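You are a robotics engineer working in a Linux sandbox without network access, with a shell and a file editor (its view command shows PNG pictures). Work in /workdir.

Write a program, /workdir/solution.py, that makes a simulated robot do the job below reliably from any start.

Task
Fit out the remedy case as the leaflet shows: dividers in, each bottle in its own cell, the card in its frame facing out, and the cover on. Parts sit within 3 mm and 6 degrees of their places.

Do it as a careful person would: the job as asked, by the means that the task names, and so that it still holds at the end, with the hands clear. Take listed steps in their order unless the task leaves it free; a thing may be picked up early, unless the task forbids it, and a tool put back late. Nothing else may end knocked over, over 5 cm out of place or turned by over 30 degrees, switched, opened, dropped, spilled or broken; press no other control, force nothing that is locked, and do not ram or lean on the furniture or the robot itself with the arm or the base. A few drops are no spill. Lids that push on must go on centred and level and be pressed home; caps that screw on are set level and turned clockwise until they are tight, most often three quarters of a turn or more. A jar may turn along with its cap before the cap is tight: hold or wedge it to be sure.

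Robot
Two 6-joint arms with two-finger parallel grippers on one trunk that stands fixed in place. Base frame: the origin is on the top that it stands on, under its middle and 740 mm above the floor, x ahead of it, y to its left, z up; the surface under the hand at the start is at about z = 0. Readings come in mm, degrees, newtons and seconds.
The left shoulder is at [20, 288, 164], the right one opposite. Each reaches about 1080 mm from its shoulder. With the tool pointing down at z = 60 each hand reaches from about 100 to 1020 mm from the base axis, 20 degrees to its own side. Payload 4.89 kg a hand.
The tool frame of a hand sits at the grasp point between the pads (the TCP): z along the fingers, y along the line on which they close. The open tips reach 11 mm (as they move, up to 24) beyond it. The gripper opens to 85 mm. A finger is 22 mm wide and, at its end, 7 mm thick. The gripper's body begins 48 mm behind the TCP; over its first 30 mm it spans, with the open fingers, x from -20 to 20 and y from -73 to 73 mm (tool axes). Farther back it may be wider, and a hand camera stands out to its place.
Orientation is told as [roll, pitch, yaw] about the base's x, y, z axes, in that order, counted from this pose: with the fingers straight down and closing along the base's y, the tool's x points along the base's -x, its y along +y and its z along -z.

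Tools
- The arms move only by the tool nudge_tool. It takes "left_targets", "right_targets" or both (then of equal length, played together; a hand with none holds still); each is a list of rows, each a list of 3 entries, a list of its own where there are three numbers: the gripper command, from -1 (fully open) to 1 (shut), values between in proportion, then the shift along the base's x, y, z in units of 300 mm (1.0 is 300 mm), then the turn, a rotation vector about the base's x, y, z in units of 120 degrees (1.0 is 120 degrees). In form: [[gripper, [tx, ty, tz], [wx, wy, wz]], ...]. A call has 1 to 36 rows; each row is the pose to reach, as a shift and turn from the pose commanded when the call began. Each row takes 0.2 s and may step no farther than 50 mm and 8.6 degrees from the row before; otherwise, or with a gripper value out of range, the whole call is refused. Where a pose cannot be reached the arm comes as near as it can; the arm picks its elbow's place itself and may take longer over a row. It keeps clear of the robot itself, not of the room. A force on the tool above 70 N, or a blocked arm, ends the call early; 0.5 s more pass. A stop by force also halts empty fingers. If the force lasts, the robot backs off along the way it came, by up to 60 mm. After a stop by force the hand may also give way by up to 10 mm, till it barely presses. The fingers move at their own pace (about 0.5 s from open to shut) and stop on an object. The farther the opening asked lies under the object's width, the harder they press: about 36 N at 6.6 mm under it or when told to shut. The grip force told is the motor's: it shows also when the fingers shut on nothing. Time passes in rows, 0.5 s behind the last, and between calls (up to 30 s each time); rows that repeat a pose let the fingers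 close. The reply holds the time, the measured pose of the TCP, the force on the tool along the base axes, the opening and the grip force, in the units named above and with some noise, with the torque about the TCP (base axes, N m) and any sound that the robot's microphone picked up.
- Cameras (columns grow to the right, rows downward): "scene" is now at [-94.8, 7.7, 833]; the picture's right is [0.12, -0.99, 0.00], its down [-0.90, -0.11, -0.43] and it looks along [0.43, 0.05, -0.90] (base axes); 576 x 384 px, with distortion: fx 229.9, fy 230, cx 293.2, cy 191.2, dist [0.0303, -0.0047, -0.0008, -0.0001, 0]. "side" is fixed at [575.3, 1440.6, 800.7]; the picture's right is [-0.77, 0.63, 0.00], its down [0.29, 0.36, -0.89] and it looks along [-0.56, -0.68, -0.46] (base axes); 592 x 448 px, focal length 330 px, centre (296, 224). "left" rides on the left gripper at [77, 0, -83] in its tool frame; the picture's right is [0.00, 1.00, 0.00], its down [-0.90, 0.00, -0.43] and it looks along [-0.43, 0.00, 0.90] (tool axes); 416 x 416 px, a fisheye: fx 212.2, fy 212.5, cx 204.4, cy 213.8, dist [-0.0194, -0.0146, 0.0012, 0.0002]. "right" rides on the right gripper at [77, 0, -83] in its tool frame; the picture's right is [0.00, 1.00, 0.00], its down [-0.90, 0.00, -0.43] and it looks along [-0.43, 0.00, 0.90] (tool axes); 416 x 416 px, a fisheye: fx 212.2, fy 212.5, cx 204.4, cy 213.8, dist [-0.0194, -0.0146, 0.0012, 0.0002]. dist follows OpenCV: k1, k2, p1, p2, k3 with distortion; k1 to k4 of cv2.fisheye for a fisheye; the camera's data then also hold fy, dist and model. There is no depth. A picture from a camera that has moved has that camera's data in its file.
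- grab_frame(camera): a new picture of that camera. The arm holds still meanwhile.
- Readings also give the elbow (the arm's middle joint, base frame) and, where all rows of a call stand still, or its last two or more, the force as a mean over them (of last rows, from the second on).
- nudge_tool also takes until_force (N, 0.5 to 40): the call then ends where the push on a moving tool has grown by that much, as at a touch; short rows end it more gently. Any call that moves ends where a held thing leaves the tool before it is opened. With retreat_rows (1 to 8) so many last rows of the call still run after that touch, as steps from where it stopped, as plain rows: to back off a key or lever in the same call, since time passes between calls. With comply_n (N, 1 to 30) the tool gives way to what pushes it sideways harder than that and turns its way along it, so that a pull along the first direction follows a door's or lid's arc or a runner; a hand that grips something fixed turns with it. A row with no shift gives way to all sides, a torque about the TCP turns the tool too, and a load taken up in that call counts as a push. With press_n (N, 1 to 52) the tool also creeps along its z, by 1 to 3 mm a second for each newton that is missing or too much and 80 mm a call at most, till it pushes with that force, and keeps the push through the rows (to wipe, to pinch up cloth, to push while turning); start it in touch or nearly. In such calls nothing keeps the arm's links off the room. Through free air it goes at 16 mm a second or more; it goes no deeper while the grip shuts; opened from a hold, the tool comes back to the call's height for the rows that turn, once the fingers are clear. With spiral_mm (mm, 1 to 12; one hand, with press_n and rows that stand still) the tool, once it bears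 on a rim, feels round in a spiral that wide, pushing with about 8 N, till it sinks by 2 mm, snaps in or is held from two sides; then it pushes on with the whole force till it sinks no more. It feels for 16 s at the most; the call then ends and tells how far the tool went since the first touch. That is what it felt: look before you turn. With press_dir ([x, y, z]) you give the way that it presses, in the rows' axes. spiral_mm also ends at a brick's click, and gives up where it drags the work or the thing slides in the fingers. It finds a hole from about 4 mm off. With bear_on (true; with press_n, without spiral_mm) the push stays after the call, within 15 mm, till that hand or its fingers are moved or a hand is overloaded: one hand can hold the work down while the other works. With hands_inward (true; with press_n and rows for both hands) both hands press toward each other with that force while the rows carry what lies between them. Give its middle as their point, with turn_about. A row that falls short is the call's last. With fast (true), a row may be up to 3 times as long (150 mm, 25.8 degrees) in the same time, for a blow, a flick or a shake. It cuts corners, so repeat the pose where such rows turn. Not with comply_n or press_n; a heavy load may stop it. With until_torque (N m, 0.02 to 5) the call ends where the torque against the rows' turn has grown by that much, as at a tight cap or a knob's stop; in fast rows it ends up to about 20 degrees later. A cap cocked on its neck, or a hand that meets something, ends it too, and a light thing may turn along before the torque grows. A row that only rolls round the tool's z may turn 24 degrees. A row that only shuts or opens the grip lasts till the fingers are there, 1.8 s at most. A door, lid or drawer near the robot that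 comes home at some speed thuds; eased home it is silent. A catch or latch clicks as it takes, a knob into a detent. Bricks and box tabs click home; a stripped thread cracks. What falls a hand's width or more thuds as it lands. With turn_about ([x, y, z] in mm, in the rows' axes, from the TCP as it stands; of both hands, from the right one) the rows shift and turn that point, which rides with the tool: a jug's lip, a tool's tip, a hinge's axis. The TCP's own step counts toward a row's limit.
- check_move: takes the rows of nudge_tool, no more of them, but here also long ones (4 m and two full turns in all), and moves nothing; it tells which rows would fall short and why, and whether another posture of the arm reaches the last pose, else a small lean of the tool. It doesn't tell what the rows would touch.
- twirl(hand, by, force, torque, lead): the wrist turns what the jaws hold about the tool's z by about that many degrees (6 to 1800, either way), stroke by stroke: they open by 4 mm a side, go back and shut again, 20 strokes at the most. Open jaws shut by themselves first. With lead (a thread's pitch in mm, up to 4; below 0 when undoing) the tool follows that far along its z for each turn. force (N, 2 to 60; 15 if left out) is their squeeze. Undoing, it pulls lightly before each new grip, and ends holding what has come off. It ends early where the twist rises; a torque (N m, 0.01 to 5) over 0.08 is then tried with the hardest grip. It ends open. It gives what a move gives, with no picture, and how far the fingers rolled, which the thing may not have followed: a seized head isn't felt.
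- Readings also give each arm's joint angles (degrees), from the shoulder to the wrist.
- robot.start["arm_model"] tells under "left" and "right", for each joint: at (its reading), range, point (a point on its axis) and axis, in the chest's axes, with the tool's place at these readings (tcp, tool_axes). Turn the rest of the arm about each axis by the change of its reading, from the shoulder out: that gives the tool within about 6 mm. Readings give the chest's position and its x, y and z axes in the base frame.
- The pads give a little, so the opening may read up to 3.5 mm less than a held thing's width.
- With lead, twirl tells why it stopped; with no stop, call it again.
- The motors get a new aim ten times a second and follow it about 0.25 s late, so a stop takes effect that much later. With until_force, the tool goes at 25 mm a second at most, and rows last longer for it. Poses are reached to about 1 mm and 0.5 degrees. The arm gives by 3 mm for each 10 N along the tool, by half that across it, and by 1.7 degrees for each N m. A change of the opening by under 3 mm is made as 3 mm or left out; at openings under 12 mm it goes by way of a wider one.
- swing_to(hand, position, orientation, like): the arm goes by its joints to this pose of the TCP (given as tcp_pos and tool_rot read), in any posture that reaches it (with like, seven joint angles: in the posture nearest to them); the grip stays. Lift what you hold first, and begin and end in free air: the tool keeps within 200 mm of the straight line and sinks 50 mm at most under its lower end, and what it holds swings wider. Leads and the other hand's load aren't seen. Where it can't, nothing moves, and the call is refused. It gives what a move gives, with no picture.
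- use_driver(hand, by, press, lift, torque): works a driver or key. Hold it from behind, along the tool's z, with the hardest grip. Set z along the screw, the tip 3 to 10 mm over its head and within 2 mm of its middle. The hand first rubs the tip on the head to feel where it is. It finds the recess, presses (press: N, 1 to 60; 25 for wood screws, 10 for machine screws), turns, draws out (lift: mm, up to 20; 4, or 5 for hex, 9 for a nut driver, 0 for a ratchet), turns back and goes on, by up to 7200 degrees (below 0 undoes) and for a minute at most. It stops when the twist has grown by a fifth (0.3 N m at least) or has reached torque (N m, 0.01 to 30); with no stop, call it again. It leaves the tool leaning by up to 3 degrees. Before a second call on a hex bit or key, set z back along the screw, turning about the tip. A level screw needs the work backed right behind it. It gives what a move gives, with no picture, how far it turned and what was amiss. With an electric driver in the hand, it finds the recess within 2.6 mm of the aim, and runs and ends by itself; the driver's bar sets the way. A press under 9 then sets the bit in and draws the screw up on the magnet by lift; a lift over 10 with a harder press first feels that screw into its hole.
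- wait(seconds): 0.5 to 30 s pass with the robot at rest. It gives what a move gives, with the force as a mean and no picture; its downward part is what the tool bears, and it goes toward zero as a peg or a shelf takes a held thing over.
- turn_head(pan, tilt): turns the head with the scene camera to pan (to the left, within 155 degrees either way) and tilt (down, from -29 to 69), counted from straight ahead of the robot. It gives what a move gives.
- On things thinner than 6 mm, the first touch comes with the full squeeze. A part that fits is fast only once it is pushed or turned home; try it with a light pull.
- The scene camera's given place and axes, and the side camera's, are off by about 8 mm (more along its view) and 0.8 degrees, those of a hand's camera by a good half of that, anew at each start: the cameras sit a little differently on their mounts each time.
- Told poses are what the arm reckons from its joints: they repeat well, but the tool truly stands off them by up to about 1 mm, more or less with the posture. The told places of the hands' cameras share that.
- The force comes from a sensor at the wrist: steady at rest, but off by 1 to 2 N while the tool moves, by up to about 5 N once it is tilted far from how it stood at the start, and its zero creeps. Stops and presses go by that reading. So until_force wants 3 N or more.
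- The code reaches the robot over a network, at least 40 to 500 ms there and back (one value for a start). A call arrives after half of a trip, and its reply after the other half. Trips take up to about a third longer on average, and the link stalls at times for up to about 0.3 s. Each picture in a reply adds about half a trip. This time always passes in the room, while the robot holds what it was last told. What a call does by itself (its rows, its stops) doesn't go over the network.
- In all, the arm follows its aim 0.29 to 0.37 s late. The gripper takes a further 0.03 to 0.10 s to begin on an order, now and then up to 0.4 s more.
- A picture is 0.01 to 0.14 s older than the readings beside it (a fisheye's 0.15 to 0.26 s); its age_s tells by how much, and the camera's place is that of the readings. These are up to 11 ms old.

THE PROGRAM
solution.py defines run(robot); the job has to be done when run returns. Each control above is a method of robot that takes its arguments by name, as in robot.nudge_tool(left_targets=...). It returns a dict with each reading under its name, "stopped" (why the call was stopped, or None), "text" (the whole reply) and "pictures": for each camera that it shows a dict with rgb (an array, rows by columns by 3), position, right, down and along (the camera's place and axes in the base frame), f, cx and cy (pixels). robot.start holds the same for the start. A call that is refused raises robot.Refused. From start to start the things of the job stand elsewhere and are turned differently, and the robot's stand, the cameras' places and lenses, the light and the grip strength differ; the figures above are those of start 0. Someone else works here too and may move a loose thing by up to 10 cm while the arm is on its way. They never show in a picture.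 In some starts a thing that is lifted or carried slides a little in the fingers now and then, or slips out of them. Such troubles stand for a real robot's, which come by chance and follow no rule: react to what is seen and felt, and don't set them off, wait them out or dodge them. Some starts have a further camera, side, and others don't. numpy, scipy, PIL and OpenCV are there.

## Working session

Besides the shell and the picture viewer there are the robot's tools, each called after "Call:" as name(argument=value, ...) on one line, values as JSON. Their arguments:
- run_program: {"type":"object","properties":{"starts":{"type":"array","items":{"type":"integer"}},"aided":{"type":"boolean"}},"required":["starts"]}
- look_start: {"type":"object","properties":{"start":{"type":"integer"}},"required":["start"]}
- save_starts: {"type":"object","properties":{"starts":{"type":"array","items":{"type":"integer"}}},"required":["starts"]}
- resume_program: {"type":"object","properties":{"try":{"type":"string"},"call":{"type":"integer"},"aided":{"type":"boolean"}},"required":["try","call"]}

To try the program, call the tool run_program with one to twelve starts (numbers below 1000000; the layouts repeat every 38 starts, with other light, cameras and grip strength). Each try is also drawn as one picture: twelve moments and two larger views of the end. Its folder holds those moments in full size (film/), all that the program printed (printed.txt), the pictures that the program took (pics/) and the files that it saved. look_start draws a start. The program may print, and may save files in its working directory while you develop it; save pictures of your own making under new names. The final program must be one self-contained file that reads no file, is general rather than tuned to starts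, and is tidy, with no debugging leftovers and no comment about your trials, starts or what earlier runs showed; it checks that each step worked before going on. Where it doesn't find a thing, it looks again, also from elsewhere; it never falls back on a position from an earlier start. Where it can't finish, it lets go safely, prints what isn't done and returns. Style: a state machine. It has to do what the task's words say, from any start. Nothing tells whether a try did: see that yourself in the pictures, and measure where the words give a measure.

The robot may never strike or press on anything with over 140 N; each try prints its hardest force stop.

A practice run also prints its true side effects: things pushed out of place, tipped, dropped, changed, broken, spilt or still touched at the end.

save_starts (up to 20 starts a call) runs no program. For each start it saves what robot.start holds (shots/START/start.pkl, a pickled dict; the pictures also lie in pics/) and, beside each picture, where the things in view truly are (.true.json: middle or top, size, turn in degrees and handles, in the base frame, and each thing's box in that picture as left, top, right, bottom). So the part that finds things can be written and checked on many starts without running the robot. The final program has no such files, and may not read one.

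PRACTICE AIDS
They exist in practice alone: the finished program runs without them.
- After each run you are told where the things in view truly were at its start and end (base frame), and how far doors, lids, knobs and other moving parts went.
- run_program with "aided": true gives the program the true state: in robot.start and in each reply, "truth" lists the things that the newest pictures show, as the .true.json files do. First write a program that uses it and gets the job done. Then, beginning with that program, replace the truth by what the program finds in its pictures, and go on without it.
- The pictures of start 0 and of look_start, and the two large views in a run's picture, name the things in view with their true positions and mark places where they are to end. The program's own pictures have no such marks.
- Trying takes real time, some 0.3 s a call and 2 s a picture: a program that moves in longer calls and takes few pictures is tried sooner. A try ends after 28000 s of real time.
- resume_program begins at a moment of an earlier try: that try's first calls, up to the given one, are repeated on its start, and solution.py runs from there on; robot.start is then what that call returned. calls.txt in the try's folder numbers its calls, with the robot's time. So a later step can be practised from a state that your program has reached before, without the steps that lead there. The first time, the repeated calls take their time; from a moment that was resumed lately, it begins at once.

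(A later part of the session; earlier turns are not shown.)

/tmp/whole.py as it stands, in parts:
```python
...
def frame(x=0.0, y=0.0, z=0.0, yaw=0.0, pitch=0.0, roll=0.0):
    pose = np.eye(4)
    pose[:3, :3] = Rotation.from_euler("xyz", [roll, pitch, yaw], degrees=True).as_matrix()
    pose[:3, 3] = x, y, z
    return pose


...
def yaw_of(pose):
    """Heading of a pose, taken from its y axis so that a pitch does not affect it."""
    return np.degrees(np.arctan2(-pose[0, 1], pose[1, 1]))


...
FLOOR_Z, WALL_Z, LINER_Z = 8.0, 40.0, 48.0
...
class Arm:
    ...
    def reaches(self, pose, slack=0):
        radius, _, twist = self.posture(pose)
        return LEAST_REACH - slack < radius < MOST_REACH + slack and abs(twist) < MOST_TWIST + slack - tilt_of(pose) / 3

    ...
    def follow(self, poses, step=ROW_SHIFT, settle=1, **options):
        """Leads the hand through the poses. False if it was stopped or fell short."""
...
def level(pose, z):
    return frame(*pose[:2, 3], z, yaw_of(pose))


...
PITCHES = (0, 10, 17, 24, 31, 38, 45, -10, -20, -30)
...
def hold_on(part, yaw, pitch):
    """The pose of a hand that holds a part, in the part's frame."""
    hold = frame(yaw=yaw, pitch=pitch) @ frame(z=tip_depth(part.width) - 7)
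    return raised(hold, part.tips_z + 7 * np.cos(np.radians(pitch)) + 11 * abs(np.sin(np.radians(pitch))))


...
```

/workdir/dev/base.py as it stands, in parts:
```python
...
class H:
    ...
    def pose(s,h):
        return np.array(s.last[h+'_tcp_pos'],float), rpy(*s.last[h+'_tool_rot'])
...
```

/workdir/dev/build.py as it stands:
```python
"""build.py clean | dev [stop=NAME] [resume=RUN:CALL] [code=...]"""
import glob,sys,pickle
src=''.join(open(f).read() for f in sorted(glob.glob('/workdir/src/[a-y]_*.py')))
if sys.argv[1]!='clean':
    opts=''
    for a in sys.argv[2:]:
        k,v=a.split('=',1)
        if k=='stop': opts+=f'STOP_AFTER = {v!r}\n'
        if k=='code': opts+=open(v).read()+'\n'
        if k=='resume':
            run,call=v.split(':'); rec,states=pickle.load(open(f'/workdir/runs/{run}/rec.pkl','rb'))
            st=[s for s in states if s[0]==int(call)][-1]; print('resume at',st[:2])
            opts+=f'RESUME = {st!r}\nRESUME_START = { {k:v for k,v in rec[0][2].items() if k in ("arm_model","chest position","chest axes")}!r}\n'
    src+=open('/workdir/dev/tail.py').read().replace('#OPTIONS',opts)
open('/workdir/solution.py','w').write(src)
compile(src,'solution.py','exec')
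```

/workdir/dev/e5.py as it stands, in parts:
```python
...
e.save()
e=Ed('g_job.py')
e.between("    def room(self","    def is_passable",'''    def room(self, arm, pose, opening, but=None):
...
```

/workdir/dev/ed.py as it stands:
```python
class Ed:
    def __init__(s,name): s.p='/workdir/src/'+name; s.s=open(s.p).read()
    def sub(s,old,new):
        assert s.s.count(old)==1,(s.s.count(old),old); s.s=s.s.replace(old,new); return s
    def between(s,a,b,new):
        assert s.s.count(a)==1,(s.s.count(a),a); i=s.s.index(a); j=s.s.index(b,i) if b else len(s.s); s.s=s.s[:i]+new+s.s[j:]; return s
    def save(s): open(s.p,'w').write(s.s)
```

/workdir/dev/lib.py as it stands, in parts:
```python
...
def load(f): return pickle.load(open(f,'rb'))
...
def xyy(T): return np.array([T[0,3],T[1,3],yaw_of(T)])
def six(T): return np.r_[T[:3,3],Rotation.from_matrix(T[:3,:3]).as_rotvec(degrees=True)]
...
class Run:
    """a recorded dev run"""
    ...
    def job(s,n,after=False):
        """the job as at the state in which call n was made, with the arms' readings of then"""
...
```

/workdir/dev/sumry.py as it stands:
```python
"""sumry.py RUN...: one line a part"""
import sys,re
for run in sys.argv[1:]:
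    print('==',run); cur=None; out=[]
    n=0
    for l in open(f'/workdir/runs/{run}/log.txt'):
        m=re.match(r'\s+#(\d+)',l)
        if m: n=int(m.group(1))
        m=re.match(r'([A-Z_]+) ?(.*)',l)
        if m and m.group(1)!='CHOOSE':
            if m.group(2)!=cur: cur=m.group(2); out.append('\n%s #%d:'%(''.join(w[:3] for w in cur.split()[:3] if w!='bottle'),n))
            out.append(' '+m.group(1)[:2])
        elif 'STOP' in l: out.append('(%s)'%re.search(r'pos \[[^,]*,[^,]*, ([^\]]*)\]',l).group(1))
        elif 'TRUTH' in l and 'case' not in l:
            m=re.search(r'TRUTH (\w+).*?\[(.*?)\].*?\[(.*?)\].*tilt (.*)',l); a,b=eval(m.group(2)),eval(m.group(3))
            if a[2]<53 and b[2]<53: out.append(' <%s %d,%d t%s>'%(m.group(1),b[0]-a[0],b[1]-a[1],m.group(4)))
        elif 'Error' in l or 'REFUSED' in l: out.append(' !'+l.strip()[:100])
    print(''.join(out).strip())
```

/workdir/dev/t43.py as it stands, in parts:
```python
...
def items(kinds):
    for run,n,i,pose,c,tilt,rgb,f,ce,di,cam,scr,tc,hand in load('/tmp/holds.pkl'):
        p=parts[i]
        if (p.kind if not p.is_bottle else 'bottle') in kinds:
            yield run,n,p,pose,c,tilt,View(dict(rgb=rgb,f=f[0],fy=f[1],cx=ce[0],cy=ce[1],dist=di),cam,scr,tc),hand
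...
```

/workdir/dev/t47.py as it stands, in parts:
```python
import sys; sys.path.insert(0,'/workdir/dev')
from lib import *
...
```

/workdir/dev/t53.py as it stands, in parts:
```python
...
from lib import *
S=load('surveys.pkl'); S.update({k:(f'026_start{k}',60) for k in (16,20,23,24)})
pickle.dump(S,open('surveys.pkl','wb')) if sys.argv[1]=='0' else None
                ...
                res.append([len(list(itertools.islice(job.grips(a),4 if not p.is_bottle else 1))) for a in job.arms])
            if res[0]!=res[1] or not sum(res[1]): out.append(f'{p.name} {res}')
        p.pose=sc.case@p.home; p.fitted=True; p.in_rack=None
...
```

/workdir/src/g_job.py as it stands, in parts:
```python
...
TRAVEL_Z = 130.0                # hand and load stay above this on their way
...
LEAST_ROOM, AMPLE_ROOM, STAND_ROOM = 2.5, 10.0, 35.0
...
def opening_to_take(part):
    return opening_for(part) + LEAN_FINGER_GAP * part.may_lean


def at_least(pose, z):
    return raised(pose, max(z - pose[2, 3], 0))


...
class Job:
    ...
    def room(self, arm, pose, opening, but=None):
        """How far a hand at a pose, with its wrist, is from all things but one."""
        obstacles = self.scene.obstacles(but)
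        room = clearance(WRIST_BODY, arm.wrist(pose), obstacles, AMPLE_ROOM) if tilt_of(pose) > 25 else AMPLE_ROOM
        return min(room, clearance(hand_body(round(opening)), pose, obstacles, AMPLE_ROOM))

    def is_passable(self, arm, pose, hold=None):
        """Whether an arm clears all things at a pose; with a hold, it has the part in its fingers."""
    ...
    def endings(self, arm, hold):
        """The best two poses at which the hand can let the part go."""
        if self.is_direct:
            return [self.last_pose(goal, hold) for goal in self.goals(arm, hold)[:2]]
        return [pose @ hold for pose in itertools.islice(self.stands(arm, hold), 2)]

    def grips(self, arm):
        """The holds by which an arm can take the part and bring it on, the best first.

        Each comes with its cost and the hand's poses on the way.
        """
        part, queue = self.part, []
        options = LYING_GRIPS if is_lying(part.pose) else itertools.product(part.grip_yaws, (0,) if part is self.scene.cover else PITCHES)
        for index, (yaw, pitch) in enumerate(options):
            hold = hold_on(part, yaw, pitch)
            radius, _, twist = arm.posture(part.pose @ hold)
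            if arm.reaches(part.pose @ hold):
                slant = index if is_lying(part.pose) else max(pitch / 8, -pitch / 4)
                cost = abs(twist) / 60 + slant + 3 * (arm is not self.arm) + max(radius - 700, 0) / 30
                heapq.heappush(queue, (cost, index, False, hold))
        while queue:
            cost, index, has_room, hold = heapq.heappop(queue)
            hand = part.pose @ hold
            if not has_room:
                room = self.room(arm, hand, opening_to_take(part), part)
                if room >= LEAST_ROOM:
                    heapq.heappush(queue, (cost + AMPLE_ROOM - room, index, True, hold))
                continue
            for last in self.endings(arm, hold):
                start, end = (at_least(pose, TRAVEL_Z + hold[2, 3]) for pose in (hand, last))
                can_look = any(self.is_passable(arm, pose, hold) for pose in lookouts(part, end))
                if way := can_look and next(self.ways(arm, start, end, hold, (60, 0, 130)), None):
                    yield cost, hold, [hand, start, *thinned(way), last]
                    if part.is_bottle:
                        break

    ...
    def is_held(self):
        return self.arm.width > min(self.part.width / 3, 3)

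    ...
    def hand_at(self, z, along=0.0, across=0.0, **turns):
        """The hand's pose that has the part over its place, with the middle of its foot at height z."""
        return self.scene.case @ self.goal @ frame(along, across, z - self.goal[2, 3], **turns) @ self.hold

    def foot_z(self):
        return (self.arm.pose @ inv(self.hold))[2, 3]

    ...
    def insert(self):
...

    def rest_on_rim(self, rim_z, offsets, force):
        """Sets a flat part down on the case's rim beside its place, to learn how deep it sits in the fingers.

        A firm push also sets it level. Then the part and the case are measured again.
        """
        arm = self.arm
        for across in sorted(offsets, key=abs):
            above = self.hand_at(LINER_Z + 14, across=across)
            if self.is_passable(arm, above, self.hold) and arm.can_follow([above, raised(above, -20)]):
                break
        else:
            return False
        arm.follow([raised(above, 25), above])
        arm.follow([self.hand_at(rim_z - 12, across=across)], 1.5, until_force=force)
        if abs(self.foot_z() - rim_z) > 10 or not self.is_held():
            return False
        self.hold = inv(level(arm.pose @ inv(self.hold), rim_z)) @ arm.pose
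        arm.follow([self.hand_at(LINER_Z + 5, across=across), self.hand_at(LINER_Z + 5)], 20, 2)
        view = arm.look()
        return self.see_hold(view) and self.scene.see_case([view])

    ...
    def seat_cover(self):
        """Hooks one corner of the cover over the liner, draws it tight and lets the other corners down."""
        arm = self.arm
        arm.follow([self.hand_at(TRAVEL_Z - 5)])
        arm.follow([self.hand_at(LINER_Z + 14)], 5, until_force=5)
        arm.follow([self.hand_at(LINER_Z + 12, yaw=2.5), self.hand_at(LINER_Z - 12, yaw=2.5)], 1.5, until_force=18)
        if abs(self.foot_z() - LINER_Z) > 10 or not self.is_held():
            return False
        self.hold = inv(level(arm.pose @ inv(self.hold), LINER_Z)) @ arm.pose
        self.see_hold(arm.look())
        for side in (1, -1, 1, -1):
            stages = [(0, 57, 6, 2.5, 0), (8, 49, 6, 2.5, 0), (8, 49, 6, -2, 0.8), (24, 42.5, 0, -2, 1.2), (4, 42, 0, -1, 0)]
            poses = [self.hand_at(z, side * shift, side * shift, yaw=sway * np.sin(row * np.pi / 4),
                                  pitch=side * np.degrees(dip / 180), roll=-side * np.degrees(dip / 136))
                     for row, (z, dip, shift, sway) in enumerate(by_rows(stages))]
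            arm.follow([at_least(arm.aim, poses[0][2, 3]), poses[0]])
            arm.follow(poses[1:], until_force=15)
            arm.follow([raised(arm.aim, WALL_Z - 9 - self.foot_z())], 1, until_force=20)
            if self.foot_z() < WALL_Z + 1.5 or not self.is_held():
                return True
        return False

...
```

```bash
cd /workdir && cat > /tmp/e.py <<'E'
import sys; sys.path.insert(0,'/workdir/dev')
from ed import Ed
g=Ed('g_job.py')
g.sub('''                room = self.room(arm, hand, opening_to_take(part), part)
                if room >= LEAST_ROOM:
                    heapq.heappush(queue, (cost + AMPLE_ROOM - room, index, True, hold))
                continue
            for last in self.endings(arm, hold):
                start, end = (at_least(pose, TRAVEL_Z + hold[2, 3]) for pose in (hand, last))
''','''                room = self.room(arm, hand, opening_to_take(part), part)
                if room >= LEAST_ROOM and self.is_passable(arm, start, hold):
                    heapq.heappush(queue, (cost + AMPLE_ROOM - room, index, True, hold))
                continue
            for last in self.endings(arm, hold):
                end = at_least(last, TRAVEL_Z + hold[2, 3])
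''')
g.sub('''            hand = part.pose @ hold
            if not has_room:
''','''            hand = part.pose @ hold
            start = at_least(hand, TRAVEL_Z + hold[2, 3])
            if not has_room:
''')
g.save()
E
python3 /tmp/e.py; cat > dev/t54.py <<'E'
"""planning with the check of the lift, all layouts"""
from lib import *
S=load('surveys.pkl'); S[22]=('013_start22',48)
for k in sorted(S)[int(sys.argv[1])::2]:
    run,call=S[k]
    try: job=Run(run).job(call+1)
    except Exception as e: print(k,repr(e)); continue
    sc=job.scene; out=[]
    for p in sc.parts:
        if p.pose is not None and not p.fitted:
            job.part=p; job.is_direct=True; job.holding=False
            res=[[ (round(yaw_of(h)),round(np.degrees(np.arcsin(-h[2,0])))) for _,h,_ in itertools.islice(job.grips(a),6 if not p.is_bottle else 1)] for a in job.arms]
            n=[len(set(x)) for x in res]
            if (sum(n)<3 and not p.is_bottle) or not sum(n): out.append(f'{p.name} {res}')
        p.pose=sc.case@p.home; p.fitted=True; p.in_rack=None
    print(k,out,flush=True)
E
cd dev; (timeout 550 python3 t54.py 0 > /tmp/o0.txt &) ; timeout 560 python3 t54.py 1 > /tmp/o1.txt; sleep 3; sort -n /tmp/o0.txt /tmp/o1.txt
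```

```text
0 []
1 []
2 []
3 []
4 []
5 []
6 []
7 []
8 []
9 []
10 []
11 []
12 []
13 []
14 []
15 []
16 []
17 []
18 []
19 []
20 ['short divider 3 [[], [(180, -10)]]']
21 []
22 []
23 ['short divider 2 [[], [(180, -20), (180, -20), (180, -10), (180, -10)]]', 'short divider 3 [[], [(180, -10), (180, -10), (180, -20), (180, -20)]]', 'card [[], []]']
24 []
25 []
26 []
27 []
28 []
29 []
30 []
31 []
32 []
33 []
34 []
35 []
36 ['red pill bottle [[], []]']
37 []
```

```bash
cd /workdir/dev && cat > /tmp/t.py <<'E'
import sys; sys.path.insert(0,'/workdir/dev')
from lib import *
S=load('/workdir/dev/surveys.pkl')
run,call=S[36]; job=Run(run).job(call+1); sc=job.scene
print(xyy(sc.case))
for p in sc.parts:
    if p.name=='red pill bottle':
        print(six(p.pose))
        job.part=p; job.holding=False
        for d in (True,False):
            job.is_direct=d
            print([len(list(itertools.islice(job.grips(a),3))) for a in job.arms])
        for a in job.arms:
            n=[0,0,0]
            for yaw,pitch in itertools.product(p.grip_yaws,PITCHES):
                hold=hold_on(p,yaw,pitch); hand=p.pose@hold
                if a.reaches(hand):
                    n[0]+=1
                    if job.room(a,hand,opening_to_take(p),p)>=LEAST_ROOM:
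                        n[1]+=1; n[2]+=job.is_passable(a,at_least(hand,TRAVEL_Z+hold[2,3]),hold)
            print(a.name,n)
        break
    p.pose=sc.case@p.home; p.fitted=True; p.in_rack=None
E
python3 /tmp/t.py; python3 sumry.py 026_start36 021_start36 | grep -i redpil
```

```text
[221.56 -63.59 -94.38]
[ 165.19 -383.8     0.      0.      0.      0.  ]
[0, 0]
[0, 0]
left [156, 20, 0]
right [30, 14, 0]
redpil #602: AP GR AP GR AP GR CA IN(87.9) RE CH
redpil #505: AP GR CA IN(90.2) RE CH
redpil #544: AP GR CA IN(86.0) RE CH
```

```bash
cd /workdir && cat > /tmp/e.py <<'E'
import sys; sys.path.insert(0,'/workdir/dev')
from ed import Ed
g=Ed('g_job.py')
g.sub('''                if room >= LEAST_ROOM and self.is_passable(arm, start, hold):
                    heapq.heappush(queue, (cost + AMPLE_ROOM - room, index, True, hold))
''','''                if room >= LEAST_ROOM:
                    cost += AMPLE_ROOM - room + 15 * (not self.is_passable(arm, start, hold))
                    heapq.heappush(queue, (cost, index, True, hold))
''')
g.sub('''        self.hold = inv(level(arm.pose @ inv(self.hold), rim_z)) @ arm.pose
        arm.follow([self.hand_at(LINER_Z + 5, across=across)''','''        self.hold = inv(level(arm.pose @ inv(self.hold), min(self.foot_z(), rim_z + 0.5) if False else rim_z)) @ arm.pose
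        arm.follow([self.hand_at(LINER_Z + 5, across=across)''') if False else None
g.save()
E
python3 /tmp/e.py; cat > /tmp/t.py <<'E'
"""height of the foot when resting on the rim, by the hold known before"""
import sys; sys.path.insert(0,'/workdir/dev')
from lib import *
import collections
res=collections.defaultdict(list)
for d in sorted(glob.glob('/workdir/runs/02[0-9]_*')):
    try: r=Run(os.path.basename(d))
    except Exception: continue
    for i,(n,name,st) in enumerate(r.states):
        if name!='insert': continue
        st=pickle.loads(st); k=st['part']
        if 5<=k<=16: continue
        hold=st['job']['hold']; side=('left','right')[st['arm']]
        want={True:14,False:3}[k<5] if k<18 else 18
        for rec in r.rec[n+1:n+8]:
            if rec[0]=='nudge_tool' and rec[1].get('until_force')==want:
                ro,pi,ya=rec[2][side+'_tool_rot']; P=frame(*rec[2][side+'_tcp_pos'],ya,pi,ro)
                res['div' if k<5 else k].append((round((P@inv(hold))[2,3]-(40 if k==17 else 48),1),os.path.basename(d),n)); break
for k,v in res.items():
    a=np.array([x[0] for x in v]); print(k,len(a),np.percentile(a,[5,25,50,75,95])); print(sorted(v)[:8]); print(sorted(v)[-8:])
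E
python3 /tmp/t.py
```

```text
div 345 [-0.4  -0.2   0.    0.1   3.44]
[(np.float64(-12.3), '025_start20', 111), (np.float64(-12.3), '025_start20', 118), (np.float64(-11.5), '025_start20', 86), (np.float64(-11.5), '025_start20', 179), (np.float64(-11.5), '025_start20', 207), (np.float64(-11.4), '025_start20', 217), (np.float64(-6.5), '025_start23', 141), (np.float64(-5.5), '029_start23', 144)]
[(np.float64(4.6), '024_start34', 392), (np.float64(4.6), '024_start5', 312), (np.float64(4.8), '025_start3', 143), (np.float64(5.5), '020_start19', 161), (np.float64(5.5), '029_start23', 162), (np.float64(5.6), '025_start23', 159), (np.float64(7.0), '026_start20', 68), (np.float64(7.9), '021_start2', 85)]
17 44 [-0.5 -0.1  0.   0.2  0.2]
[(np.float64(-2.3), '020_start17', 426), (np.float64(-0.7), '026_start20', 670), (np.float64(-0.5), '021_start35', 401), (np.float64(-0.5), '029_start20', 473), (np.float64(-0.4), '021_start30', 427), (np.float64(-0.3), '025_start24', 673), (np.float64(-0.2), '021_start2', 449), (np.float64(-0.2), '023_start14', 683)]
[(np.float64(0.2), '021_start21', 416), (np.float64(0.2), '021_start8', 404), (np.float64(0.2), '023_start33', 635), (np.float64(0.2), '025_start1', 671), (np.float64(0.2), '025_start3', 773), (np.float64(0.2), '029_start3', 581), (np.float64(0.3), '023_start34', 651), (np.float64(0.9), '021_start2', 834)]
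18 38 [-1.01 -0.38 -0.2   0.    0.1 ]
[(np.float64(-5.5), '029_start2', 495), (np.float64(-1.1), '021_start37', 527), (np.float64(-1.0), '026_start20', 703), (np.float64(-0.8), '023_start14', 712), (np.float64(-0.6), '029_start14', 448), (np.float64(-0.5), '020_start25', 430), (np.float64(-0.5), '020_start29', 632), (np.float64(-0.5), '029_start20', 508)]
[(np.float64(-0.0), '021_start8', 435), (np.float64(-0.0), '023_start33', 704), (np.float64(-0.0), '023_start34', 681), (np.float64(-0.0), '023_start5', 762), (np.float64(-0.0), '026_start20', 817), (np.float64(0.1), '020_start28', 451), (np.float64(0.1), '029_start24', 446), (np.float64(0.3), '021_start36', 611)]
```

```bash
cd /workdir && cat > /tmp/e.py <<'E'
import sys; sys.path.insert(0,'/workdir/dev')
from ed import Ed
g=Ed('g_job.py')
g.sub('''        if abs(self.foot_z() - rim_z) > 10 or not self.is_held():
            return False
        self.hold = inv(level(arm.pose @ inv(self.hold), rim_z)) @ arm.pose
''','''        if not self.gauge_hold(rim_z):
            return False
''')
g.sub('''        if abs(self.foot_z() - LINER_Z) > 10 or not self.is_held():
            return False
        self.hold = inv(level(arm.pose @ inv(self.hold), LINER_Z)) @ arm.pose
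''','''        if not self.gauge_hold(LINER_Z):
            return False
''')
g.sub('''    def rest_on_rim(self''','''    def gauge_hold(self, rim_z):
        """Learns from the part's resting on a rim how far it has slid down in the fingers."""
        z = self.foot_z()
        if abs(z - rim_z) > 10 or not self.is_held():
            return False
        self.hold = inv(level(self.arm.pose @ inv(self.hold), min(rim_z, z + 1))) @ self.arm.pose
        return True

    def rest_on_rim(self''')
g.save()
E
python3 /tmp/e.py; python3 dev/build.py dev
```

```text
(no output)
```

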